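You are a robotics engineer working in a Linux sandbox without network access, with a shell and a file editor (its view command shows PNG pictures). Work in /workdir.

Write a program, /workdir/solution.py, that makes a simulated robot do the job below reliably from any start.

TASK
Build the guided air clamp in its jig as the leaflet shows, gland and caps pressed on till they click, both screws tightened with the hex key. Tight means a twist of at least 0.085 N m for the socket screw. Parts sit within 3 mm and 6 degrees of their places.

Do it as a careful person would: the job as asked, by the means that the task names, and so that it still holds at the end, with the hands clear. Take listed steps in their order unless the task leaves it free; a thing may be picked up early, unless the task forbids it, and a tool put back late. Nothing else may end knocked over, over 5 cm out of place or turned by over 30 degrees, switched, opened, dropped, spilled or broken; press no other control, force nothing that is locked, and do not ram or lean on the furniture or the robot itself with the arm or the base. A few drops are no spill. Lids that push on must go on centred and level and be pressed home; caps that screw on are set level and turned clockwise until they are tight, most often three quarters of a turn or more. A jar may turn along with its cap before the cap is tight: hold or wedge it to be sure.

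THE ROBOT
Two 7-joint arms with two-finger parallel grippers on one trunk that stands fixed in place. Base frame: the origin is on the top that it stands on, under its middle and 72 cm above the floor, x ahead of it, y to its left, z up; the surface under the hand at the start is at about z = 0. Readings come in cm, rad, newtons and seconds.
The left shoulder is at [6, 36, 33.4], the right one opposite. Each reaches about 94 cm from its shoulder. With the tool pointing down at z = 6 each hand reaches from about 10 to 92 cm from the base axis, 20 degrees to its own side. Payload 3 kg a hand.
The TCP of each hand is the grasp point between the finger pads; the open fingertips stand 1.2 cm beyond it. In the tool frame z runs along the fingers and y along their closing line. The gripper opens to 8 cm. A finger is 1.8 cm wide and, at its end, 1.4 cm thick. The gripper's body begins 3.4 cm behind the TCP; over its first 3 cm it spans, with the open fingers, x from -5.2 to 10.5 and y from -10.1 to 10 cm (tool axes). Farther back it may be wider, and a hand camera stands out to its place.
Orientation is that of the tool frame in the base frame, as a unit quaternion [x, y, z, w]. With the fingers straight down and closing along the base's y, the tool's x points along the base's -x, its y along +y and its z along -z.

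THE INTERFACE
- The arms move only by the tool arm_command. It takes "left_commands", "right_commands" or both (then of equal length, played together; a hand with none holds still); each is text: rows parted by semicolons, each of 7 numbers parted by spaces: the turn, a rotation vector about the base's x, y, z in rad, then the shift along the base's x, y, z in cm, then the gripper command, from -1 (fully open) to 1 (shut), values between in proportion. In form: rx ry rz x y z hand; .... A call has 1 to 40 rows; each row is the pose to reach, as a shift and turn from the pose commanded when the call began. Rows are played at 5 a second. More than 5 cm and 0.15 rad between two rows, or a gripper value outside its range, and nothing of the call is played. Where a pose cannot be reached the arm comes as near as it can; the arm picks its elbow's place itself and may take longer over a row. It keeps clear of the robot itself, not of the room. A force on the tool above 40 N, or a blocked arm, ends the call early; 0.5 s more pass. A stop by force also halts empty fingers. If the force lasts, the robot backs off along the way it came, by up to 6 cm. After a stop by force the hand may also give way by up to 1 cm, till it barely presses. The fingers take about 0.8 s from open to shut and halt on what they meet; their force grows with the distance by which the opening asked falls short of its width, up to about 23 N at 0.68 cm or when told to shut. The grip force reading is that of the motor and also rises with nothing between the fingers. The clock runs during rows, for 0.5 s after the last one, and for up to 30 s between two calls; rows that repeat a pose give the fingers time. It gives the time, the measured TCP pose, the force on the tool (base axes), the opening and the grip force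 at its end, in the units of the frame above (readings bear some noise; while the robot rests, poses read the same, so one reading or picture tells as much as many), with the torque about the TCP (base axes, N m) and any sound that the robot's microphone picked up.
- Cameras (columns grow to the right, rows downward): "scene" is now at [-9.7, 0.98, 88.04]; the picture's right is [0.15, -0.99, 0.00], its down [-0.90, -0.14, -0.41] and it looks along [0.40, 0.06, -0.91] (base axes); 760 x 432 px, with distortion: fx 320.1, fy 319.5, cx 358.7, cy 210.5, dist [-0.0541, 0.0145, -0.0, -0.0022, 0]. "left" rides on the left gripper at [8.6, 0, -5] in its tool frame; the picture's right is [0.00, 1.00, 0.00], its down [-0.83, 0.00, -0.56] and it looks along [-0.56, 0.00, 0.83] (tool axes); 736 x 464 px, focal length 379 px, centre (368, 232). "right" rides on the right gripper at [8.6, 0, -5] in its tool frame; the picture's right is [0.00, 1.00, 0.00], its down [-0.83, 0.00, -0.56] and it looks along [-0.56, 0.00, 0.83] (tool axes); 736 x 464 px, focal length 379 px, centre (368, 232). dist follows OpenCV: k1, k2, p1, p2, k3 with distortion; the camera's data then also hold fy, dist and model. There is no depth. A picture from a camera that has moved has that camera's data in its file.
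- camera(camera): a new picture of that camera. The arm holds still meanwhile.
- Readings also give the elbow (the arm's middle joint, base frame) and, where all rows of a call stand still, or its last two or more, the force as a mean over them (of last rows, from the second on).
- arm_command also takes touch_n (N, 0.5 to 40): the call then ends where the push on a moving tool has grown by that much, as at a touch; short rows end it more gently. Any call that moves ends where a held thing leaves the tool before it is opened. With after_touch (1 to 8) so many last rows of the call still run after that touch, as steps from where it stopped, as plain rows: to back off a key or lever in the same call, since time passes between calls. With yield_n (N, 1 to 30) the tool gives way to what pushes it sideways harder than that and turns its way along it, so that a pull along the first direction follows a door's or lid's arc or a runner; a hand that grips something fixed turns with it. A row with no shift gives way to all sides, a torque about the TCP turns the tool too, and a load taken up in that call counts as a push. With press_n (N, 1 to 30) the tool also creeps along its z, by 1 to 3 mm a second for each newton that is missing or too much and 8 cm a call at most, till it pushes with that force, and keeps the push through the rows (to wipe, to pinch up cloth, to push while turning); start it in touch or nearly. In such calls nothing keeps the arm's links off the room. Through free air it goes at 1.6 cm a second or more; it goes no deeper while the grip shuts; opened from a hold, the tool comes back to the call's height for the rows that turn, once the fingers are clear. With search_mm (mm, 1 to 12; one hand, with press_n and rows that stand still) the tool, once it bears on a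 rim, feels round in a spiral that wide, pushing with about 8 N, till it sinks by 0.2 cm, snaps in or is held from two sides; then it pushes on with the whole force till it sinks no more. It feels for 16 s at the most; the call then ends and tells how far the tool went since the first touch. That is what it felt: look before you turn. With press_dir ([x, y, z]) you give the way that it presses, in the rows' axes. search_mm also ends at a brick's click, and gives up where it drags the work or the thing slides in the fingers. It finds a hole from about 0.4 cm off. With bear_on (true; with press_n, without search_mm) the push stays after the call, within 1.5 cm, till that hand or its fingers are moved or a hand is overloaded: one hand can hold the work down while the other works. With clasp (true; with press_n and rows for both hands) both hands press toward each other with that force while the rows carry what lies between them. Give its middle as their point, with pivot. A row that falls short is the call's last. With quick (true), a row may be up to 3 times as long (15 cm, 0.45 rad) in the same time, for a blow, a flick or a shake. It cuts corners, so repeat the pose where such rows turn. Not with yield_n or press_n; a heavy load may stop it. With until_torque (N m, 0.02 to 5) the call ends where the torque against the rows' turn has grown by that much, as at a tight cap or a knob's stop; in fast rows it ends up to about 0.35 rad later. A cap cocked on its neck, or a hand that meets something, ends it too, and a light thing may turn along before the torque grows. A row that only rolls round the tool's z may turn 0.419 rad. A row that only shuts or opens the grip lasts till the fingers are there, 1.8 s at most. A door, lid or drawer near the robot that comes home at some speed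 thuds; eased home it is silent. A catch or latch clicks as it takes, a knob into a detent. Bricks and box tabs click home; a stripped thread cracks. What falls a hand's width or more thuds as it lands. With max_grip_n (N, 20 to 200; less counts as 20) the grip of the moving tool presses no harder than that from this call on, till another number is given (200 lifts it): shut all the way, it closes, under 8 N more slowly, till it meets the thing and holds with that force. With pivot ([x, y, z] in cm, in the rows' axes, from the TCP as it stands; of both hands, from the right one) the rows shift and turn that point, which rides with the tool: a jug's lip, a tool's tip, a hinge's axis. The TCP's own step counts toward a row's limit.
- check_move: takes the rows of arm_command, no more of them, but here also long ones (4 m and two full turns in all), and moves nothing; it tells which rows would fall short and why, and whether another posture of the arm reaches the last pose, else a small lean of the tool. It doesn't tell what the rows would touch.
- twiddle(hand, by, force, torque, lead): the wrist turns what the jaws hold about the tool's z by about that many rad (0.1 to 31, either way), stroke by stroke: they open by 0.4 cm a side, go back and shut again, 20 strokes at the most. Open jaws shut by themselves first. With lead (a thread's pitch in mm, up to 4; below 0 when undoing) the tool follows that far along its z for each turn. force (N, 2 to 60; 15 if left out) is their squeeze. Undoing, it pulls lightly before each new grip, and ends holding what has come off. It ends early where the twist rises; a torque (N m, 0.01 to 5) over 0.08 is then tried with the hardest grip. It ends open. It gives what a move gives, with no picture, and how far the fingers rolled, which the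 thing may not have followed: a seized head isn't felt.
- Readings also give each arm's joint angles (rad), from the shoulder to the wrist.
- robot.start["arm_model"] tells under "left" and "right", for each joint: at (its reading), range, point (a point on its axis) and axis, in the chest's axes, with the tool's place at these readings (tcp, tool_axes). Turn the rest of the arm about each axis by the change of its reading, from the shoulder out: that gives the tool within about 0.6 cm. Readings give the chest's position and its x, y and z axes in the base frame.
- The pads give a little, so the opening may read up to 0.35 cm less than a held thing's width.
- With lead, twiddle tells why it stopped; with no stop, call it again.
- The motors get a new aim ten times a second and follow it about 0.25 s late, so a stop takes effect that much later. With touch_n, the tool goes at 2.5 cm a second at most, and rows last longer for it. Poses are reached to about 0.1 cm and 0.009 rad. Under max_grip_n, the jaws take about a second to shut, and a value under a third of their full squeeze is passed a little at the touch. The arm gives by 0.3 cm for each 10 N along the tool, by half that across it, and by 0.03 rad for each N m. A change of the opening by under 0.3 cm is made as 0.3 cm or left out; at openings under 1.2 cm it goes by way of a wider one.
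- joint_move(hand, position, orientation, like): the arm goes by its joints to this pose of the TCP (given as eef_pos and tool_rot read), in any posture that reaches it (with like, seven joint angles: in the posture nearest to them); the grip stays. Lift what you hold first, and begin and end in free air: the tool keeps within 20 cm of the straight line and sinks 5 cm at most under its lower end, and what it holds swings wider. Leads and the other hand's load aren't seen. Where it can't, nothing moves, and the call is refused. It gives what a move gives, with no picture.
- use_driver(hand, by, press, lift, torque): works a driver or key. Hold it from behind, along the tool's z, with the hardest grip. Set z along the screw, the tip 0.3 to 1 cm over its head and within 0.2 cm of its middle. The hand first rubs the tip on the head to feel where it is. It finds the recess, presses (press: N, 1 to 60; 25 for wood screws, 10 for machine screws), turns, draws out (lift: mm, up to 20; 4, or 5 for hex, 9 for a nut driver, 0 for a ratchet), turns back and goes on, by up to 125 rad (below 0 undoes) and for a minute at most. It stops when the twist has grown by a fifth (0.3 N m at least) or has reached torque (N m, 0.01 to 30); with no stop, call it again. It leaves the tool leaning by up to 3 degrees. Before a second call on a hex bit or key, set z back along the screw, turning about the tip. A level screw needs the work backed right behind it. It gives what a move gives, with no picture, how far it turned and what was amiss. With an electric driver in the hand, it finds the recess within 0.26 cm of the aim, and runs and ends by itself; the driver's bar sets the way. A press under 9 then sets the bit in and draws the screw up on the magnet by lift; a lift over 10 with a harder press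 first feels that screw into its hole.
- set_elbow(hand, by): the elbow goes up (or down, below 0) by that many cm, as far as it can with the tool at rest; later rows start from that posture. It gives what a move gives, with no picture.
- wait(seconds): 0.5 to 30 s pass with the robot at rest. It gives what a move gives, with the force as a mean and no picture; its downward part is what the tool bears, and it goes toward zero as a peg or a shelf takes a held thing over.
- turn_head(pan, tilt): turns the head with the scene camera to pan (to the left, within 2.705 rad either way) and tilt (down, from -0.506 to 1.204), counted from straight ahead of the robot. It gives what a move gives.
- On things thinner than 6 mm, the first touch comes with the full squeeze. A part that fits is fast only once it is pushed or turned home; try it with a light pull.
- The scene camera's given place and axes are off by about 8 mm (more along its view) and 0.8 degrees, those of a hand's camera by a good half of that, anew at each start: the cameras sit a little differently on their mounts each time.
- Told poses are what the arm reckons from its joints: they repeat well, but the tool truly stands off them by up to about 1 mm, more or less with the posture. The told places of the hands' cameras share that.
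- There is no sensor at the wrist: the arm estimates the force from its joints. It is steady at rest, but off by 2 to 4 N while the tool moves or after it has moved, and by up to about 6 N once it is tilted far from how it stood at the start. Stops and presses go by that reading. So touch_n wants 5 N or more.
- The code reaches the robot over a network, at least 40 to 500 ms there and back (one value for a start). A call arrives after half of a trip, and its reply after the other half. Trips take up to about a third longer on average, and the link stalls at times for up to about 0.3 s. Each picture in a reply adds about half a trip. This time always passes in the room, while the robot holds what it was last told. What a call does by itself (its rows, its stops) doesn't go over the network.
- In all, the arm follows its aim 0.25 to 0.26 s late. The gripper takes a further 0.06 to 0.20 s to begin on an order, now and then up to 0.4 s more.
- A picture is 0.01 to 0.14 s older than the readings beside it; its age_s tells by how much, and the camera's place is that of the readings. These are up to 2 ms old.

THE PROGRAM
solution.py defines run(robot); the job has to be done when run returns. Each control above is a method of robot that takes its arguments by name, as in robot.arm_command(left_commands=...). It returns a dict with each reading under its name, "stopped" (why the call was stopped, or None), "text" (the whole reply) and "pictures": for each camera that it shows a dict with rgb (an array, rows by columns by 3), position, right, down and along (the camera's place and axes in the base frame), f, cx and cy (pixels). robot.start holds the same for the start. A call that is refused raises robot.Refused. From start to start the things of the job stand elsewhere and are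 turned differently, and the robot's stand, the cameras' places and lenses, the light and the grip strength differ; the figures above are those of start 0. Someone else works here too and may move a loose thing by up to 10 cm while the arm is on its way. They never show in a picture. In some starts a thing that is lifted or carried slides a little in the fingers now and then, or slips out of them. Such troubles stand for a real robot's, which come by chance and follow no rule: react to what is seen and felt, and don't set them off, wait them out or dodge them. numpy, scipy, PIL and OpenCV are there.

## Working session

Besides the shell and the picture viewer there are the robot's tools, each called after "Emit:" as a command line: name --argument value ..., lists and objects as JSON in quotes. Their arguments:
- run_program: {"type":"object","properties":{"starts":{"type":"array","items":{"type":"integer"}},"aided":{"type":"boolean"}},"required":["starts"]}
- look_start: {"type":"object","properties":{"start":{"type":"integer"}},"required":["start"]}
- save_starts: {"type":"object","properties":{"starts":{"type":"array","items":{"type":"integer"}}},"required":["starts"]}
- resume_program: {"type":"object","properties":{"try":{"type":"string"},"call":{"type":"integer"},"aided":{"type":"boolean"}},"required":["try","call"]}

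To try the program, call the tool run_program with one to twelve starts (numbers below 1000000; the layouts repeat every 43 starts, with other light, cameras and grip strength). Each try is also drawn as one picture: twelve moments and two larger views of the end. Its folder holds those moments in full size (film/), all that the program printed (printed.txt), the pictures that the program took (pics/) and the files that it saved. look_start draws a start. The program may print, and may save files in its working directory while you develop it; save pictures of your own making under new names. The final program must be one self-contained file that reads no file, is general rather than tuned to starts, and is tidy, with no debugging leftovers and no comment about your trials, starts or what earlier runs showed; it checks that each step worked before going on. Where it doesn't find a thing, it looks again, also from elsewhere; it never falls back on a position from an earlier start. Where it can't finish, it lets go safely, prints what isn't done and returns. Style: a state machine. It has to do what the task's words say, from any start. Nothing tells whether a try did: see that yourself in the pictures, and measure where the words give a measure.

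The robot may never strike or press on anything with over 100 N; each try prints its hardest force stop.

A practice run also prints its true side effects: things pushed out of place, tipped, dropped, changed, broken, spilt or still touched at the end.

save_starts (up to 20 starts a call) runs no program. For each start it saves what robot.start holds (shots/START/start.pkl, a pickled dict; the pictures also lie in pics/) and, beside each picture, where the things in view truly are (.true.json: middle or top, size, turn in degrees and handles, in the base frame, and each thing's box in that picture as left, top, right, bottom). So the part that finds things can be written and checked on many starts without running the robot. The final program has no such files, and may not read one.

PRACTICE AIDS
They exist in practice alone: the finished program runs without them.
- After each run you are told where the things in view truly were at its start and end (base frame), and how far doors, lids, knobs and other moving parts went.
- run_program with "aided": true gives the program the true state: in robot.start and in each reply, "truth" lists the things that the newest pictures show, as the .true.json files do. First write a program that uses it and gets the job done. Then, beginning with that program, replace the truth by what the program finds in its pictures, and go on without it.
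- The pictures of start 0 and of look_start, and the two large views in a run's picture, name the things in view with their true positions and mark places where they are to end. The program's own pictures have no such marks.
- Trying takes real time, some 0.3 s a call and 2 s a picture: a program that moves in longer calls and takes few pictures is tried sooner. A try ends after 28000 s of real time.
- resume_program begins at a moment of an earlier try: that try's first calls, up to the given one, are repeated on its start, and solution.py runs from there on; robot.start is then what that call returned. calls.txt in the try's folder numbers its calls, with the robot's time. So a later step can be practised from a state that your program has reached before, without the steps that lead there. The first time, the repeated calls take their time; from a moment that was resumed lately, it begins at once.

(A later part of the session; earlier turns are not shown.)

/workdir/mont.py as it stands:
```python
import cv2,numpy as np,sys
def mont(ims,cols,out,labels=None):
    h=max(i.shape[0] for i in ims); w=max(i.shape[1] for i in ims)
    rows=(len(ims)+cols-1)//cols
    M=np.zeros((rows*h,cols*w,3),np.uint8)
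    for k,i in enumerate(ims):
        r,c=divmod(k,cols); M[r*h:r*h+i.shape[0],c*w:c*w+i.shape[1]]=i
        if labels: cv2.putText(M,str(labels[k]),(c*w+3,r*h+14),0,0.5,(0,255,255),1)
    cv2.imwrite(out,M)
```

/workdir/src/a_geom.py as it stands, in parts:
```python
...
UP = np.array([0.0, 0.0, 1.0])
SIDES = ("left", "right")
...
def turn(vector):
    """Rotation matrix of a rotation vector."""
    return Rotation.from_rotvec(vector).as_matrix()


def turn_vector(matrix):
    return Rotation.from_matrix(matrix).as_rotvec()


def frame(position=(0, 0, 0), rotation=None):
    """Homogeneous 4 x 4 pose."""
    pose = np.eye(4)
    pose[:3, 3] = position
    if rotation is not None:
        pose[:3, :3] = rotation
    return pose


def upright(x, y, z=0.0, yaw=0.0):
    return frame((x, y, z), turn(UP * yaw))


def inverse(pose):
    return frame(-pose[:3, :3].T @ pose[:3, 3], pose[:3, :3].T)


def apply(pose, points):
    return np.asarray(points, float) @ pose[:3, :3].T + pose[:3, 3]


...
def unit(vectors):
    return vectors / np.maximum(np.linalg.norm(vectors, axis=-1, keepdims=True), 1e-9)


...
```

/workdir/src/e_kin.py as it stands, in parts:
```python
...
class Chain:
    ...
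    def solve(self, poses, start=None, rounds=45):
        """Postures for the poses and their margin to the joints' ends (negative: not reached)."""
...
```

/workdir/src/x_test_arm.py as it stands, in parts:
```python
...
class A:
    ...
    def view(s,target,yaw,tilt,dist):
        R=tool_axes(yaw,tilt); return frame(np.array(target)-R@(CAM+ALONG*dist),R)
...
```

```bash
cd /workdir; cat > src/b_shape.py <<'E'

# ------------------------------------------------------------------ shapes

def box(x, y, length, width, foot, top):
    """A solid is (is round, centre, half sizes)."""
    return False, np.array([x, y, (foot + top) / 2]), np.array([length, width, top - foot]) / 2


def disc(x, y, diameter, foot, top):
    return (True,) + box(x, y, diameter, diameter, foot, top)[1:]


def circle(x, y, diameter, z):
    """An edge is (points, tangents)."""
    angles = np.linspace(0, 2 * np.pi, 32, endpoint=False)
    spokes = np.c_[np.cos(angles), np.sin(angles), 0 * angles]
    return spokes * diameter / 2 + (x, y, z), np.cross(UP, spokes)


def line(start, end):
    start, end = np.array(start, float), np.array(end, float)
    count = int(np.clip(round(np.linalg.norm(end - start) * 3.1), 3, 16))
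    points = start + (np.arange(count)[:, None] + 0.5) / count * (end - start)
    return points, np.tile(unit(end - start), (count, 1))


def rectangle(x, y, length, width, z):
    corners = [(x + i * length / 2, y + j * width / 2, z) for i, j in ((1, 1), (-1, 1), (-1, -1), (1, -1))]
    return [line(corners[i - 1], corners[i]) for i in range(4)]


def solid_edges(solid):
    is_round, (x, y, z), (a, b, c) = solid
    if is_round:
        return [circle(x, y, 2 * a, z + c), circle(x, y, 2 * a, z - c)]
    posts = [line((x + i * a, y + j * b, z - c), (x + i * a, y + j * b, z + c)) for i in (-1, 1) for j in (-1, 1)]
    return rectangle(x, y, 2 * a, 2 * b, z + c) + rectangle(x, y, 2 * a, 2 * b, z - c) + posts


def solid_corners(solid):
    is_round, centre, half = solid
    if is_round:
        return np.vstack([points[::2] for points, _ in solid_edges(solid)])
    return centre + half * np.array([(i, j, k) for i in (-1, 1) for j in (-1, 1) for k in (-1, 1)])


def hidden(points, eye, solids):
    """Which points one of the solids hides from the eye."""
    rays = eye - points
    rays = np.where(np.abs(rays) < 1e-6, 1e-6, rays)
    result = np.zeros(len(points), bool)
    for is_round, centre, half in solids:
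        start, half = points - centre, half - 0.02
        first, second = (-half - start) / rays, (half - start) / rays
        enter, leave = np.minimum(first, second).max(1), np.maximum(first, second).min(1)
        if is_round:
            square = (rays[:, :2] ** 2).sum(1)
            middle = -(start[:, :2] * rays[:, :2]).sum(1) / square
            spread = middle ** 2 - ((start[:, :2] ** 2).sum(1) - half[0] ** 2) / square
            root = np.sign(spread) * np.sqrt(np.abs(spread))
            enter, leave = np.maximum(enter, middle - root), np.minimum(leave, middle + root)
        result |= np.maximum(enter, 0) < np.minimum(leave, 1)
    return result


class Shape:
    """Boxes and upright cylinders, with the edges that a picture shows of them."""

    def __init__(self, solids, marks=(), plain=()):
        self.solids = list(solids) + list(plain)
        self.rounds = [solid for solid in solids if solid[0]]
        self.edges = [edge for solid in solids for edge in solid_edges(solid)] + list(marks)
        self.corners = [solid_corners(solid) for solid in self.solids]
        self.height = max(centre[2] + half[2] for _, centre, half in self.solids)
        self.radius = max(np.hypot(*corners[:, :2].T).max() for corners in self.corners)

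    def outline(self, eye):
        """Points and tangents of all edges, with the cylinders' flanks as seen from the eye."""
        edges = list(self.edges)
        for _, centre, half in self.rounds:
            away = eye[:2] - centre[:2]
            spread = np.arccos(min(1, half[0] / max(np.linalg.norm(away), 1e-6)))
            for angle in np.arctan2(away[1], away[0]) + np.array([-spread, spread]):
                middle = centre + half[0] * np.array([np.cos(angle), np.sin(angle), 0])
                edges.append(line(middle - UP * half[2], middle + UP * half[2]))
        return np.vstack([edge[0] for edge in edges]), np.vstack([edge[1] for edge in edges])


def finger_solids(opening):
    solids = []
    for sign in (-1, 1):
        inner = sign * opening / 2
        solids += [box(0, inner + sign * 0.68, 1.85, 1.4, -0.7, 1.2),
                   box(0, inner + sign * 1.25, 2.1, 1.4, -1.6, -0.6),
                   box(0, inner + sign * 1.7, 2.2, 1.5, -3.4, -1.6)]
    return solids

E
cat > src/c_view.py <<'E'

# ---------------------------------------------------------------- pictures

class View:
    """A hand camera's picture with the poses of camera and tool."""

    def __init__(self, picture, mount, opening):
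        self.rgb = np.asarray(picture["rgb"], np.float32)
        self.smooth = cv2.GaussianBlur(self.rgb, (0, 0), 0.8)
        self.size = np.array(self.rgb.shape[1::-1])
        self.focal = picture["f"]
        self.centre = np.array([picture["cx"], picture["cy"]]) - 0.5
        axes = turn(turn_vector(np.array([picture[key] for key in ("right", "down", "along")], float).T))
        self.told = frame(picture["position"], axes)
        self.pose = self.told @ mount
        self.tool = self.told @ inverse(CAMERA)
        self.opening = opening
        self.screens = []

    def project(self, points, pose=None):
        local = apply(inverse(self.pose if pose is None else pose), points)
        return local[..., :2] / np.maximum(local[..., 2:], 0.5) * self.focal + self.centre

    def on_level(self, pixels, z):
        """Where the rays of the pixels meet a height."""
        flat = (np.asarray(pixels, float) - self.centre) / self.focal
        rays = np.concatenate([flat, np.ones_like(flat[..., :1])], -1) @ self.pose[:3, :3].T
        return self.pose[:3, 3] + rays * (z - self.pose[2, 3]) / np.minimum(rays[..., 2:], -0.02)

    def inside(self, pixels, border=3):
        return ((pixels > border) & (pixels < self.size - 1 - border)).all(-1)

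    def covered(self, points):
        """Which points lie behind the fingers or behind other known things."""
        fingers = [(False, centre, half + 0.06) for _, centre, half in finger_solids(self.opening)]
        result = np.zeros(len(points), bool)
        for solids, pose in [(fingers, self.tool)] + self.screens:
            back = inverse(pose)
            result |= hidden(apply(back, points), apply(back, self.pose[:3, 3]), solids)
        return result

    def contrast(self, pixels, normals, offsets):
        """Relative colour step across each normal, at each offset along it."""
        spots = pixels[:, None] + normals[:, None] * offsets[:, None]
        before, after = (cv2.remap(self.smooth, (spots + normals[:, None] * side).astype(np.float32), None,
                                   cv2.INTER_LINEAR, borderMode=cv2.BORDER_REPLICATE) for side in (-0.8, 0.8))
        level = (before + after).mean((1, 2))[:, None] / 2
        return np.linalg.norm(after - before, axis=2) / (level + 30)


def trace(view, shape, pose, camera=None, visibility=True):
    """Pixels of a shape's edges; with visibility also their normals and which of them show."""
    camera = view.pose if camera is None else camera
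    eye = apply(inverse(pose), camera[:3, 3])
    points, tangents = shape.outline(eye)
    world = apply(pose, points)
    pixels = view.project(world, camera)
    if not visibility:
        return pixels
    along = view.project(apply(pose, points + 0.01 * tangents), camera) - pixels
    shown = view.inside(pixels) & ~hidden(points, eye, shape.solids) & ~view.covered(world)
    shown &= np.linalg.norm(along, axis=1) > 0.03
    return pixels, unit(along[:, ::-1] * (1, -1)), shown


def edge_offsets(view, pixels, normals, reach):
    """Offset to the best edge near each pixel, and how distinct that edge is (0 to 1)."""
    offsets = np.arange(-reach - 1, reach + 1.01, 0.5)
    steps = view.contrast(pixels, normals, offsets)
    middle = steps[:, 1:-1]
    peaks = (middle >= steps[:, :-2]) & (middle > steps[:, 2:])
    merit = peaks * np.sqrt(middle) * np.exp(-0.7 * (offsets[1:-1] / reach) ** 2)
    rows, best = np.arange(len(pixels)), merit.argmax(1) + 1
    low, top, high = steps[rows, best - 1], steps[rows, best], steps[rows, best + 1]
    fine = np.clip(0.25 * (high - low) / np.maximum(2 * top - low - high, 1e-6), -0.3, 0.3)
    return offsets[best] + fine, np.clip((top - 0.04) / 0.12, 0, 1) * peaks[rows, best - 1]


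def align(scene, spread, reaches=(4, 3, 2, 1.5, 1.5)):
    """Fits parameters so that edges fall on the pictures' edges.

    scene(parameters) lists (view, shape, pose, camera pose); spread is each parameter's
    expected size. Returns the parameters, the share of edge points found and their number."""
    spread = np.asarray(spread, float)
    values = np.zeros(len(spread))
    share, count = 0.0, 0
    for reach in reaches:
        items = scene(values)
        nudged = [scene(values + step) for step in np.diag(spread * 1e-3)]
        slopes, offsets, weights = [], [], []
        for index, item in enumerate(items):
            pixels, normals, shown = trace(*item)
            if not shown.any():
                continue
            offset, weight = edge_offsets(item[0], pixels[shown], normals[shown], reach)
            moves = np.array([trace(*other[index], visibility=False) - pixels for other in nudged])
            slopes.append((moves * normals).sum(2).T[shown] * 1e3)
            offsets.append(offset)
            weights.append(weight)
        if not slopes:
            return values, 0.0, 0
        slopes, offsets, weights = np.vstack(slopes), np.concatenate(offsets), np.concatenate(weights)
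        step, rest = np.zeros(len(spread)), offsets
        for scale in (reach, reach / 2, reach / 3):
            trust = weights / (1 + (rest / scale) ** 2) ** 2 / 2
            step = np.linalg.solve(slopes.T @ (slopes * trust[:, None]) + np.eye(len(spread)),
                                   slopes.T @ (trust * offsets) - values / spread)
            rest = offsets - slopes @ step
        values = values + step * spread
        share, count = float(np.mean((weights > 0.2) & (np.abs(rest) < 1.3))), len(rest)
    return values, share, count


def nudge(pose, change, about=(0, 0, 0)):
    """The pose after a shift and a turn (six numbers, base axes) about one of its points."""
    point = apply(pose, about)
    rotation = turn(change[3:6])
    return frame(point + change[:3] - rotation @ point, rotation) @ pose

E
cat > t.py <<'E'
import pickle,glob
import numpy as np
np.set_printoptions(precision=3,suppress=True,linewidth=170)
exec(open('src/a_geom.py').read())
out=[]
for f in sorted(glob.glob('runs/008_start2/snap*.pkl')):
    d=pickle.load(open(f,'rb')); p=d['pic']
    C=frame(p['position'],np.array([p['right'],p['down'],p['along']]).T)
    M=inverse(d['tool'])@C; out.append(M)
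print(np.mean(out,0)*10,np.std(out,0))
E
python3 t.py
```

```text
[[  0.004  -8.268  -5.624  86.048]
 [ 10.      0.003   0.002  -0.046]
 [ -0.     -5.625   8.268 -50.247]
 [  0.      0.      0.     10.   ]] [[0.001 0.001 0.001 0.031]
 [0.    0.001 0.002 0.019]
 [0.002 0.001 0.001 0.024]
 [0.    0.    0.    0.   ]]
```

```bash
cd /workdir; cat > t.py <<'E'
import pickle,glob
import numpy as np
np.set_printoptions(precision=4,suppress=True,linewidth=170)
exec(open('src/a_geom.py').read())
out=[]
for s in range(43):
  st=pickle.load(open(f'shots/{s}/start.pkl','rb'))
  for h in SIDES:
    p=st['pictures'][h]
    C=frame(p['position'],np.array([p['right'],p['down'],p['along']]).T)
    M=inverse(frame(st[h+'_eef_pos'],Rotation.from_quat(st[h+'_tool_rot']).as_matrix()))@C; out.append(M)
print(np.mean(out,0),np.std(out,0))
E
python3 t.py
cat > meas.py <<'E'
import pickle,glob
import numpy as np
np.set_printoptions(precision=3,suppress=True,linewidth=170)
for f in ('a_geom','b_shape','c_view'): exec(open(f'src/{f}.py').read())
CAMERA=frame((8.61,0,-5.02),np.array([[0,-0.827,-0.5622],[1,0,0],[0,-0.5622,0.827]]))
def load(run,i,mount=np.eye(4)):
    d=pickle.load(open(f'runs/{run}/snap{i:03d}.pkl','rb')); return View(d['pic'],mount,d.get('w',8))
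def draw(item,zoom=3,pad=15):
    v,sh,pose,cam=item
    px,n,shown=trace(*item)
    lo=np.maximum(px.min(0)-pad,0).astype(int); hi=np.minimum(px.max(0)+pad,v.size).astype(int)
    im=cv2.resize(np.ascontiguousarray(v.rgb[lo[1]:hi[1],lo[0]:hi[0],::-1]).astype(np.uint8),None,fx=zoom,fy=zoom,interpolation=cv2.INTER_CUBIC)
    for p in px[shown]: cv2.circle(im,tuple(np.round((p-lo+0.5)*zoom-0.5).astype(int)),1,(255,0,255),-1)
    return im
def cam_of(v,c): return v.told@frame(c[:3],turn(c[3:6]))
E
cat > t.py <<'E'
exec(open('meas.py').read())
from mont import mont
def jig(d):
    L,W,H,l,w,F,bx,by=np.array([13.6,11.4,2.0,8.9,6.7,0.8,5.8,4.7])+d
    return Shape([],rectangle(0,0,L,W,H)+rectangle(0,0,l,w,H),plain=[box(0,0,L,W,0,H)])
v=load('008_start2',16)
# rectified views
ims=[]
for run,i,c,z in (('008_start2',16,(32.5,0),2.0),('008_start2',9,(29.8,41.4),6.0),('008_start2',9,(29.8,41.4),2.0)):
    v=load(run,i); g=np.arange(-9,9,0.025); X,Y=np.meshgrid(-g,-g,indexing='ij')
    px=v.project(np.stack([X+c[0],Y+c[1],0*X+z],-1)).astype(np.float32)
    im=cv2.remap(v.rgb,px,None,cv2.INTER_CUBIC).clip(0,255).astype(np.uint8)[:,:,::-1].copy()
    im[::40,::4]=255; im[::4,::40]=255
    ims.append(im)
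mont(ims,3,'v/a.png')
E
python3 t.py
```

```text
[[ 0.     -0.8269 -0.5624  8.619 ]
 [ 1.      0.0001 -0.0001 -0.0005]
 [ 0.0001 -0.5624  0.8269 -5.0111]
 [ 0.      0.      0.      1.    ]] [[0.001  0.0006 0.0008 0.0295]
 [0.     0.001  0.001  0.0255]
 [0.001  0.0008 0.0006 0.0203]
 [0.     0.     0.     0.    ]]
```

View /workdir/v/a.png

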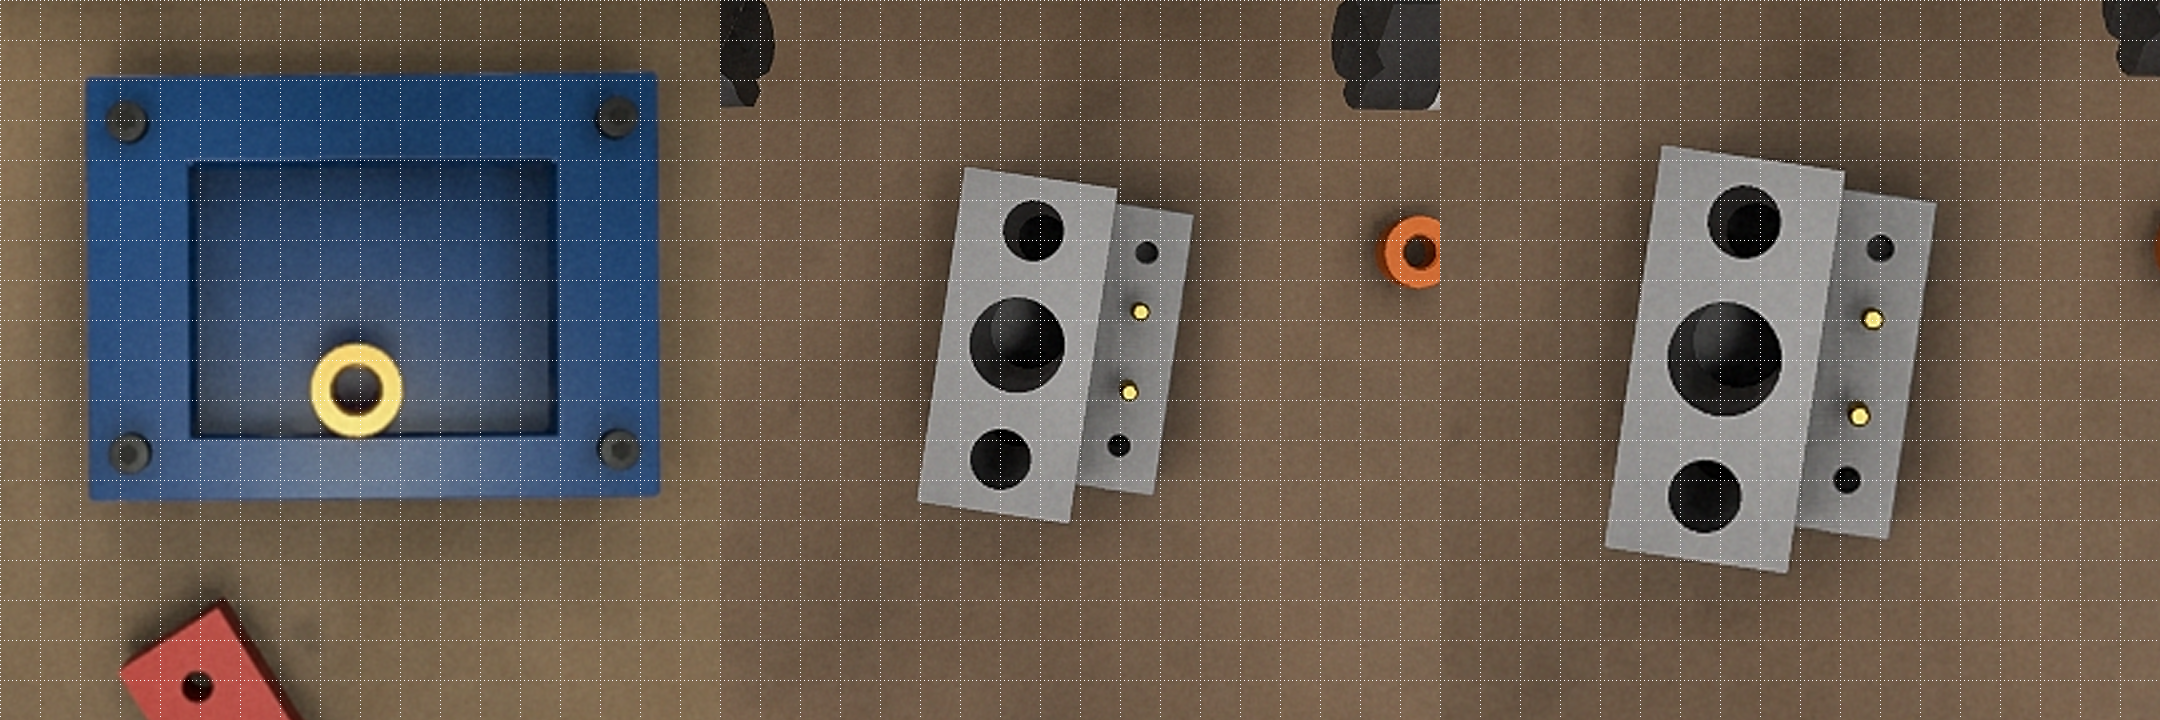

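```bash
cd /workdir; cat > t.py <<'E'
exec(open('meas.py').read())
from mont import mont
D0=np.array([14.1,10.6,2.0,9.1,6.85,6.1,4.15,1.05,2.35])
def jig(d):
    L,W,H,l,w,bx,by,bd,bz=D0+d
    return Shape([],rectangle(0,0,L,W,H)+rectangle(0,0,l,w,H)+[circle(i*bx,j*by,bd,bz) for i in(-1,1) for j in (-1,1)],plain=[box(0,0,L,W,0,H)])
J=upright(32,0,0,-np.pi/2)
res={}
for side,ids in (('left',range(1,9)),('right',range(15,23))):
    V=[load('008_start2',i) for i in ids]
    def scene(p):
        sh=jig(p[10:]); P=nudge(J,np.r_[p[6:8],p[8],0,0,p[9]])
        return [(v,sh,P,cam_of(v,p)) for v in V]
    p,share,n=align(scene,[.4]*3+[.01]*3+[.5,.5,.03,.02]+[.1]*9,(16,12,8,6,4,3,2,2,1.5,1.5))
    print(side,p[:3],p[3:6]*57.3,p[6:10],D0+p[10:],share,n)
    for it in scene(p):
        q,s,n=align(lambda d:[(it[0],it[1],nudge(it[2],np.r_[d[:3],0,0,d[3]]),it[3])],[.3,.3,.3,.03],(2,1.5))
        print('    ',q,round(s,2))
    res[side]=p[:6]
    if side=='left': mont([draw(it,2) for it in scene(p)][1:7],3,'v/a.png')
pickle.dump(res,open('cal2.pkl','wb'))
E
time python3 t.py
```

```text
left [-0.316 -0.036 -1.152] [ 0.371 -0.022  0.363] [ 0.193  0.04  -0.005 -0.006] [14.179 10.033  1.858  9.189  6.845  6.004  4.344  1.874  2.438] 0.3671875 2048
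     [-0.005  0.003 -0.033 -0.003] 0.41
     [ 0.019  0.021  0.027 -0.001] 0.4
     [ 0.018 -0.019 -0.035  0.   ] 0.44
     [-0.014  0.003 -0.012 -0.001] 0.39
     [-0.019 -0.004 -0.036  0.001] 0.32
     [-0.026  0.002  0.013 -0.001] 0.39
     [-0.041 -0.003 -0.005 -0.003] 0.36
     [ 0.008 -0.003  0.025 -0.001] 0.41
right [ 0.375 -0.106  0.172] [ 0.467 -0.047  0.734] [ 0.165  0.036 -0.005 -0.005] [14.229 10.138  1.886  9.214  6.835  6.153  4.172  1.62   2.407] 0.359375 2048
     [-0.015  0.008 -0.12  -0.001] 0.41
     [ 0.012 -0.007  0.011 -0.001] 0.38
     [-0.002 -0.011 -0.022 -0.   ] 0.41
     [-0.004  0.009  0.003 -0.001] 0.38
     [-0.008 -0.027  0.04  -0.002] 0.32
     [-0.01  -0.     0.022 -0.001] 0.38
     [-0.004  0.004  0.012  0.001] 0.38
     [ 0.036  0.007 -0.002  0.003] 0.38
real	0m1.235s
user	0m1.272s
sys	0m0.156s
```

View /workdir/v/a.png

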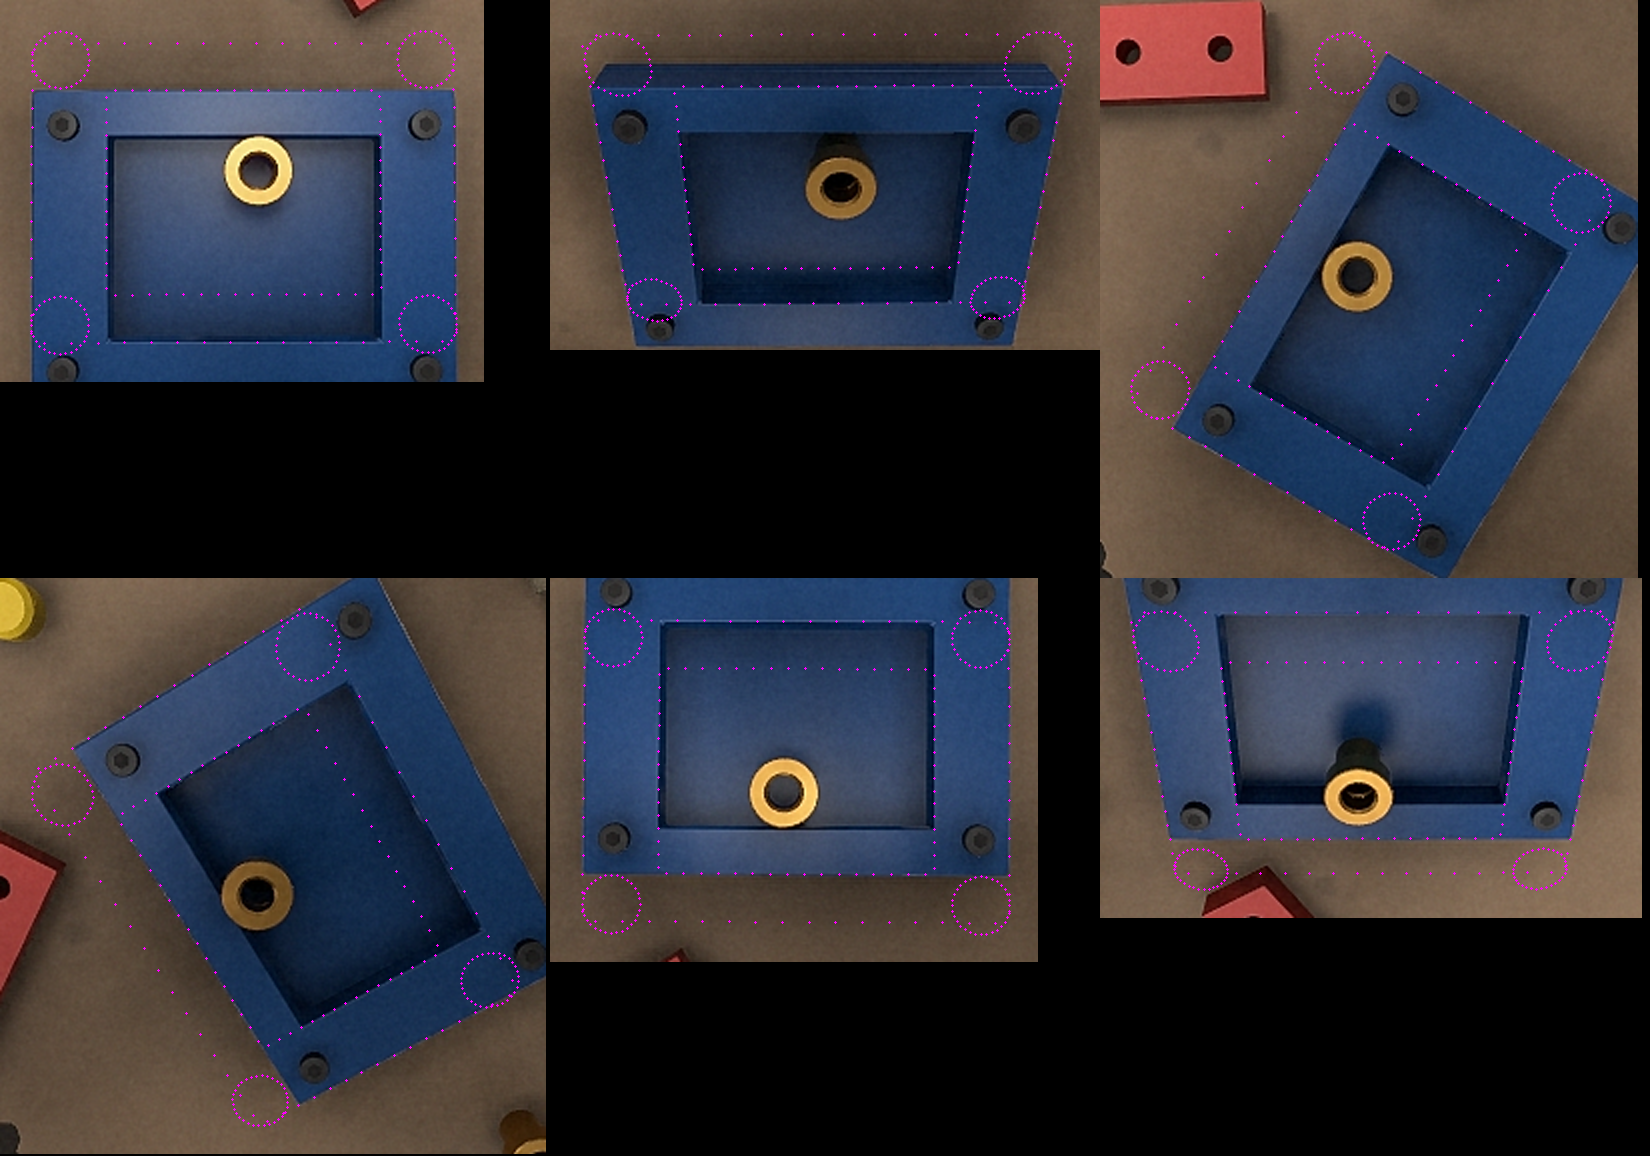

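```bash
cd /workdir; sed -i 's/J=upright(32,0,0/J=upright(34,0,0/' t.py; python3 t.py
```

```text
left [-0.319 -0.094 -1.056] [ 0.234 -0.016  0.449] [ 0.002  0.026 -0.025 -0.009] [14.105 10.465  1.918  9.139  6.324  6.214  4.407  1.591  2.149] 0.7587890625 2048
     [ 0.005  0.003 -0.007 -0.002] 0.79
     [0.011 0.018 0.021 0.   ] 0.77
     [ 0.014 -0.02  -0.03   0.001] 0.75
     [-0.003 -0.003 -0.014  0.   ] 0.79
     [ 0.013  0.007 -0.02   0.001] 0.75
     [-0.014 -0.     0.001 -0.   ] 0.76
     [-0.025 -0.006 -0.009 -0.001] 0.71
     [ 0.001 -0.002  0.026 -0.   ] 0.75
right [ 0.372 -0.183  0.304] [ 0.27  -0.042  0.772] [ 0.014  0.026 -0.021 -0.005] [14.138 10.508  1.929  9.155  6.351  6.219  4.415  1.582  2.185] 0.73828125 2048
     [ 0.004  0.006 -0.049  0.001] 0.73
     [-0.005 -0.007  0.006  0.001] 0.78
     [-0.003 -0.009 -0.008 -0.   ] 0.72
     [ 0.005  0.013  0.001 -0.001] 0.77
     [ 0.005 -0.026  0.039 -0.001] 0.75
     [-0.008 -0.002  0.011 -0.   ] 0.76
     [-0.019  0.002 -0.     0.   ] 0.69
     [ 0.016  0.005 -0.009  0.001] 0.78
```

```bash
cd /workdir; python3 - <<'E'
s=open('t.py').read()
s=s.replace("    p,share,n=align(scene,[.4]*3+[.01]*3+[.5,.5,.03,.02]+[.1]*9,(16,12,8,6,4,3,2,2,1.5,1.5))",
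"""    p0,share,n=align(scene,[.4]*3+[.01]*3+[.5,.5,.03,.02]+[.0001]*9,(16,12,8,6,4,3,2))
    p,share,n=align(lambda d:scene(p0+d),[.4]*3+[.01]*3+[.5,.5,.03,.02]+[.1]*9,(3,2,2,1.5,1.5,1.5)); p=p+p0""")
open('t.py','w').write(s)
E
python3 t.py
```

```text
left [-0.334 -0.141 -1.177] [0.145 0.008 0.472] [ 0.026  0.024 -0.067 -0.009] [14.19  10.53   1.927  9.194  6.65   6.03   4.08   0.977  2.361] 0.90625 2048
     [ 0.025  0.009 -0.132 -0.001] 0.88
     [0.005 0.018 0.018 0.001] 0.93
     [ 0.026 -0.02  -0.033 -0.001] 0.89
     [-0.006 -0.001  0.003 -0.   ] 0.95
     [ 0.001  0.005 -0.007  0.   ] 0.89
     [-0.007 -0.     0.004 -0.   ] 0.93
     [-0.022 -0.004 -0.024 -0.   ] 0.92
     [-0.002 -0.004  0.038  0.   ] 0.92
right [ 0.37  -0.226  0.278] [ 0.183 -0.039  0.84 ] [ 0.031  0.024 -0.042 -0.007] [14.153 10.518  1.946  9.166  6.663  6.018  4.078  0.97   2.36 ] 0.8974609375 2048
     [ 0.024  0.004 -0.175 -0.   ] 0.84
     [-0.013 -0.008  0.011  0.001] 0.92
     [ 0.006 -0.009 -0.019 -0.001] 0.88
     [0.005 0.011 0.01  0.   ] 0.92
     [ 0.002 -0.037  0.067 -0.   ] 0.89
     [-0.001 -0.001  0.008 -0.   ] 0.94
     [-0.01  -0.    -0.009  0.   ] 0.9
     [0.013 0.007 0.004 0.001] 0.92
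```

View /workdir/v/a.png

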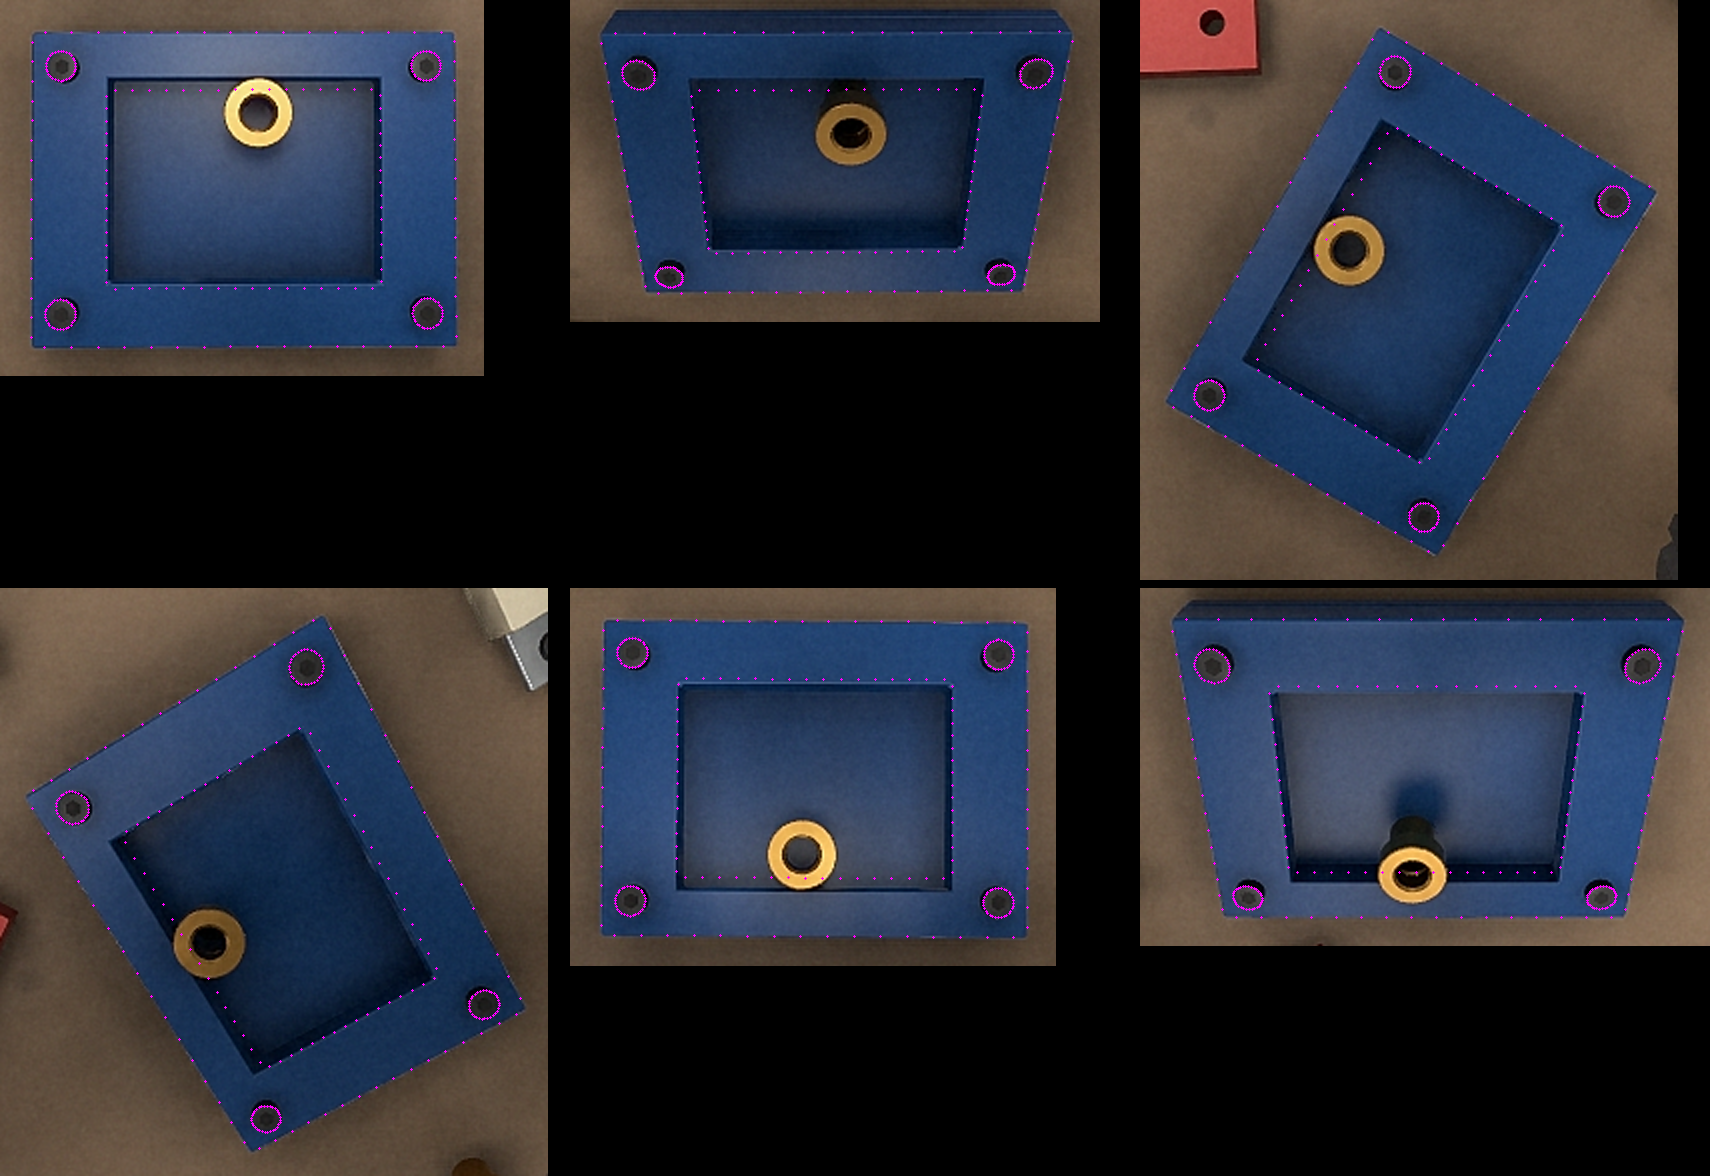

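```bash
cd /workdir; cat > t.py <<'E'
exec(open('meas.py').read())
from mont import mont
import copy
D0=np.array([14.0,10.4,2.0,9.1,6.85,6.0,4.1,1.0,2.35,-0.3])
def jig(d):
    L,W,H,l,w,bx,by,bd,bz,o=D0+d
    return Shape([],rectangle(0,0,L,W,H)+rectangle(0,o,l,w,H)+[circle(i*bx,j*by,bd,bz) for i in(-1,1) for j in (-1,1)],plain=[box(0,0,L,W,0,H)])
J=upright(34,0,0,-np.pi/2)
res={}
for fs in (1e-6,0.02):
  for side,ids in (('left',range(1,9)),('right',range(15,23))):
    V=[load('008_start2',i) for i in ids]
    def scene(p):
        sh=jig(p[11:]); P=nudge(J,np.r_[p[6:8],p[8],0,0,p[9]]); out=[]
        for v in V:
            v=copy.copy(v); v.focal*=1+p[10]; out.append((v,sh,P,cam_of(v,p)))
        return out
    p0,share,n=align(scene,[.4]*3+[.01]*3+[.5,.5,.003,.02,1e-6]+[.0001]*10,(16,12,8,6,4,3,2))
    p,share,n=align(lambda d:scene(p0+d),[.4]*3+[.01]*3+[.5,.5,.001,.02,fs]+[.1]*10,(3,2,2)+(1.5,)*15); p=p+p0
    print(side,p[:3],p[3:6]*57.3,p[6:11],'\n   ',D0+p[11:],share,n)
    o=[]
    for it in scene(p):
        q,s,n=align(lambda d:[(it[0],it[1],nudge(it[2],np.r_[d[:3],0,0,d[3]]),it[3])],[.3,.3,.3,.03],(2,1.5,1.5))
        o.append(q)
    print(np.array(o).T)
    res[side]=p[:6]
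  if fs<1e-3: pickle.dump(res,open('cal2.pkl','wb'))
E
time python3 t.py
```

```text
left [-0.33  -0.113 -0.983] [0.204 0.004 0.679] [ 0.012  0.019 -0.001 -0.013 -0.   ] 
    [14.058 10.425  1.903  9.11   6.852  5.978  4.046  0.968  2.316 -0.307] 0.990234375 2048
[[ 0.009  0.006  0.03  -0.005  0.003 -0.011 -0.021 -0.001]
 [ 0.005  0.016 -0.015 -0.002  0.007  0.002 -0.009 -0.006]
 [ 0.     0.018 -0.038 -0.002 -0.015  0.012 -0.031  0.039]
 [-0.001  0.001 -0.002 -0.     0.    -0.     0.     0.001]]
right [ 0.369 -0.197  0.482] [ 0.241 -0.048  0.935] [ 0.017  0.021 -0.001 -0.008  0.   ] 
    [14.019 10.413  1.929  9.08   6.836  5.961  4.039  0.961  2.338 -0.301] 0.9814453125 2048
[[ 0.009 -0.013  0.019  0.007  0.002 -0.005 -0.015  0.01 ]
 [ 0.002 -0.009 -0.008  0.011 -0.035  0.001 -0.001  0.006]
 [-0.041  0.011 -0.03   0.004  0.057  0.014 -0.016  0.001]
 [-0.     0.001 -0.001  0.    -0.    -0.     0.     0.001]]
left [-0.329 -0.12  -1.044] [0.188 0.003 0.677] [ 0.01   0.019 -0.001 -0.013  0.004] 
    [14.041 10.413  1.902  9.099  6.844  5.971  4.041  0.966  2.315 -0.306] 0.9892578125 2048
[[ 0.011  0.006  0.031 -0.005  0.003 -0.01  -0.019 -0.002]
 [ 0.003  0.016 -0.015 -0.002  0.009  0.002 -0.009 -0.006]
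 [-0.027  0.017 -0.038 -0.003 -0.012  0.01  -0.028  0.038]
 [-0.001  0.001 -0.002 -0.     0.    -0.     0.     0.   ]]
right [ 0.369 -0.196  0.499] [ 0.245 -0.047  0.936] [ 0.018  0.021 -0.001 -0.008 -0.001] 
    [14.022 10.414  1.929  9.081  6.837  5.963  4.039  0.962  2.338 -0.302] 0.98046875 2048
[[ 0.008 -0.013  0.019  0.006  0.002 -0.005 -0.015  0.01 ]
 [ 0.003 -0.009 -0.008  0.011 -0.035  0.001 -0.001  0.006]
 [-0.03   0.011 -0.031  0.005  0.056  0.014 -0.015  0.001]
 [-0.     0.001 -0.001  0.     0.    -0.     0.     0.001]]
real	0m2.314s
user	0m2.457s
sys	0m0.056s
```

```bash
cd /workdir; python3 - <<'E'
s=open('t.py').read()
s=s.replace("for fs in (1e-6,0.02)","for fs in (1e-6,)").replace("V=[load('008_start2',i) for i in ids]","V=[load('008_start2',i) for i in list(ids)+([12] if side=='left' else [23])]+[load('006_start2',i) for i in ((4,10,8,11,14,16,17,18) if side=='left' else (19,20,21,22,35,36,23))]")
open('t.py','w').write(s)
E
python3 t.py
cat > t2.py <<'E'
exec(open('meas.py').read())
from mont import mont
cal=pickle.load(open('cal2.pkl','rb'))
def V(run,ids):
    o=[]
    for i in ids:
        d=pickle.load(open(f'runs/{run}/snap{i:03d}.pkl','rb')); c=cal[d.get('side',d.get('hand'))]
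        o.append(load(run,i,frame(c[:3],turn(c[3:]))))
    return o
A,B='006_start2','008_start2'
ims=[]
def fit(name,views,pose,fn,D0,show=(0,),zoom=4,yaw=0.03):
    D0=np.array(D0,float); k=len(views)
    def scene(p):
        sh=fn(*(D0+p[3+2*k:])); 
        return [(v,sh,nudge(pose,np.r_[p[:2]+p[3+2*i:5+2*i],0,0,0,p[2]]),v.pose) for i,v in enumerate(views)]
    p0,share,n=align(scene,[.1,.1,yaw]+[.005]*2*k+[1e-4]*len(D0),(4,3,2))
    p,share,n=align(lambda d:scene(p0+d),[.1,.1,yaw]+[.005]*2*k+[.05]*len(D0),(3,2,2)+(1.5,)*8); p=p+p0
    print(name,p[:3],round(share,2),'\n   ',D0+p[3+2*k:])
    sc=scene(p)
    for i in show: ims.append(draw(sc[i],zoom,8))
d=np.radians
def body(L,W,H,ty,lw,lh,b,sx,sd,py,px,pd,ph,hx,hd):
    return Shape([box(0,ty,L,W,0,H),box(0,ty-W/2-lw/2,L,lw,0,lh),disc(px,py,pd,lh,ph),disc(-px,py,pd,lh,ph)],[circle(0,ty,b,H),circle(sx,ty,sd,H),circle(-sx,ty,sd,H),circle(hx,py,hd,lh),circle(-hx,py,hd,lh)])
fit('body L,W,H,ty,lw,lh,b,sx,sd,py,px,pd,ph,hx,hd',V(B,[9,10,11,12])+V(A,[1,2,3,4,5,6]),upright(29.8,41.4,0,d(-8)),body,[8.8,4,6,1.3,2.6,1.8,2.5,3.0,1.6,-2.0,1.2,.5,2.9,2.9,.65],(2,8),2)
def piston(D,h,rd,sh,td,H): return Shape([disc(0,0,D,0,h),disc(0,0,rd,h,sh),disc(0,0,td,sh,H)])
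fit('piston D,h,rd,sh,td,H',V(B,[9,11,12,13,14,23])+V(A,[1,2,4,5,6,11]),upright(29.6,24.4),piston,[2.4,1.0,1.0,8.2,.7,10.4],(9,),3,1e-5)
fit('ring D,h,d',V(B,[9,11,12,13,14])+V(A,[1,2,4,5,6]),upright(32.5,30),lambda D,h,dd:Shape([disc(0,0,D,0,h)],[circle(0,0,dd,h)]),[2.3,1,1.15],(8,),6,1e-5)
fit('gland D,z,H,sd,d',V(B,[12,23])+V(A,[11,12,4,24]),upright(15.5,12.6),lambda D,z,H,sd,dd:Shape([disc(0,0,D,z,H),disc(0,0,sd,0,z)],[circle(0,0,dd,H)]),[3.3,.9,1.8,2.4,1.15],(1,5),4,1e-5)
fit('bush D,z,H,sd,d',V(B,[16,17,22])+V(A,[19,20,21,33,34,35,36]),upright(35,-12.9),lambda D,z,H,sd,dd:Shape([disc(0,0,D,z,H),disc(0,0,sd,0,z)],[circle(0,0,dd,H)]),[2.2,1.7,2.5,1.5,1.2],(5,),5,1e-5)
fit('cap D,z,H,td',V(B,[12,22])+V(A,[13,14,21,35,36,11]),upright(29.2,11.5),lambda D,z,H,td:Shape([disc(0,0,D,0,z)],[circle(0,0,td,H)]),[1.8,1.3,1.5,1.5],(4,),5,1e-5)
fit('push L,W,H,x,d',V(B,[22,23,15])+V(A,[23,24,11]),upright(21.4,2.9,0,d(32)),lambda L,W,H,x,dd:Shape([box(0,0,L,W,0,H)],[circle(i*x,0,dd,H) for i in (-1,0,1)]),[8.8,3,1.2,3,.85],(3,),2)
fit('seal L,W,H,x1,d1,x2,d2',V(B,[22,23,15])+V(A,[25,26,28,31]),upright(23,-16,0,d(30)),lambda L,W,H,x,dd,x2,d2:Shape([box(0,0,L,W,0,H)],[circle(i*x,0,dd,H) for i in (-1,1)]+[circle(i*x2,0,d2,H) for i in (-1,1)]),[8,2.4,.7,1.2,.65,2.9,.7],(3,),2)
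fit('port L,W,H,x1,d1,T,x2,d2',V(B,[23])+V(A,[27,28,31,26,29]),upright(21.9,-30.4,0,d(160)),lambda L,W,H,x,dd,T,x2,d2:Shape([box(0,0,L,W,0,H)]+[disc(i*x,0,dd,H,T) for i in (-1,1)],[circle(i*x2,0,d2,H) for i in (-1,1)]),[8,2.4,1.8,1.1,1.25,3,2.9,.7],(0,1),3)
fit('screw D,z,H,sd',V(B,[23])+V(A,[33,34,31,29]),upright(32.1,-24.2),lambda D,z,H,sd:Shape([disc(0,0,D,z,H),disc(0,0,sd,0,z)]),[1,3.2,3.8,.6],(1,),5,1e-5)
fit('rod rd,sh,td,H',V(B,[13])+V(A,[7,9,5,1,3]),upright(44,25.5,0.4),lambda rd,sh,td,H:Shape([disc(0,0,rd,3,sh),disc(0,0,td,sh,H)]),[1,8.2,.7,10.4],(2,),4,1e-5)
mont(ims,5,'v/a.png')
E
python3 t2.py
```

```text
left [-0.273 -0.105 -0.743] [ 0.213 -0.101 -0.027] [-0.001  0.037 -0.001 -0.001 -0.   ] 
    [13.935 10.33   1.911  9.014  6.784  5.912  4.003  0.967  2.333 -0.296] 0.9877896055103319 3194
[[ 0.006  0.001  0.038 -0.003  0.003 -0.012 -0.033 -0.014  0.    -0.    -0.01   0.007  0.059  0.018  0.006  0.028 -0.014]
 [-0.011  0.025 -0.031  0.002  0.005 -0.005  0.004 -0.     0.006  0.028 -0.015 -0.004 -0.04  -0.016  0.004  0.005  0.001]
 [ 0.106  0.014 -0.055 -0.013 -0.037  0.006 -0.041  0.04   0.024  0.04  -0.056 -0.015 -0.068 -0.013  0.019 -0.058  0.003]
 [-0.001  0.001 -0.002 -0.     0.    -0.    -0.001  0.001  0.001 -0.    -0.002 -0.    -0.     0.001  0.001  0.    -0.001]]
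right [ 0.33  -0.183  0.633] [0.267 0.045 0.436] [ 0.007  0.039 -0.001  0.    -0.   ] 
    [13.916 10.343  1.949  9.013  6.789  5.908  4.003  0.963  2.373 -0.299] 0.9812639821029083 3576
[[ 0.009 -0.008  0.004  0.004  0.003 -0.01  -0.003  0.017  0.027  0.037 -0.001  0.021 -0.016 -0.006 -0.001  0.004]
 [ 0.026 -0.009 -0.025  0.011 -0.039 -0.011  0.006  0.002  0.035  0.013 -0.008  0.002  0.001 -0.002 -0.002  0.011]
 [ 0.045  0.014 -0.024  0.002  0.058  0.016 -0.007  0.007  0.06  -0.014  0.02  -0.006  0.005 -0.039  0.001  0.012]
 [-0.     0.001 -0.001  0.    -0.    -0.     0.     0.     0.002 -0.001 -0.    -0.    -0.    -0.     0.    -0.001]]
body L,W,H,ty,lw,lh,b,sx,sd,py,px,pd,ph,hx,hd [ 0.023  0.05  -0.004] 0.94 
    [ 8.787  4.006  5.942  1.299  2.571  2.082  2.473  3.     1.574 -1.996  1.201  0.548  2.92   3.004  0.676]
piston D,h,rd,sh,td,H [0.003 0.041 0.   ] 0.84 
    [ 2.433  1.29   0.987  8.149  0.679 10.407]
ring D,h,d [0.044 0.088 0.   ] 0.97 
    [2.28  0.919 1.089]
gland D,z,H,sd,d [-0.035  0.085  0.   ] 0.95 
    [3.302 0.876 1.769 2.403 1.162]
bush D,z,H,sd,d [ 0.003  0.045 -0.   ] 0.89 
    [2.123 1.619 2.481 1.472 1.214]
cap D,z,H,td [-0.028  0.1    0.   ] 0.88 
    [1.798 1.272 1.504 1.436]
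push L,W,H,x,d [0.056 0.064 0.002] 0.98 
    [8.799 3.007 1.187 3.    0.799]
seal L,W,H,x1,d1,x2,d2 [-0.029 -0.007  0.002] 0.99 
    [7.969 2.361 0.646 1.203 0.693 3.002 0.697]
port L,W,H,x1,d1,T,x2,d2 [-0.036  0.052  0.006] 0.92 
    [7.955 2.388 1.757 1.103 1.248 2.967 2.987 0.716]
screw D,z,H,sd [0.064 0.086 0.   ] 0.83 
    [0.972 3.176 3.736 0.568]
rod rd,sh,td,H [-0.041  0.042  0.   ] 0.81 
    [ 0.979  8.187  0.626 10.366]
```

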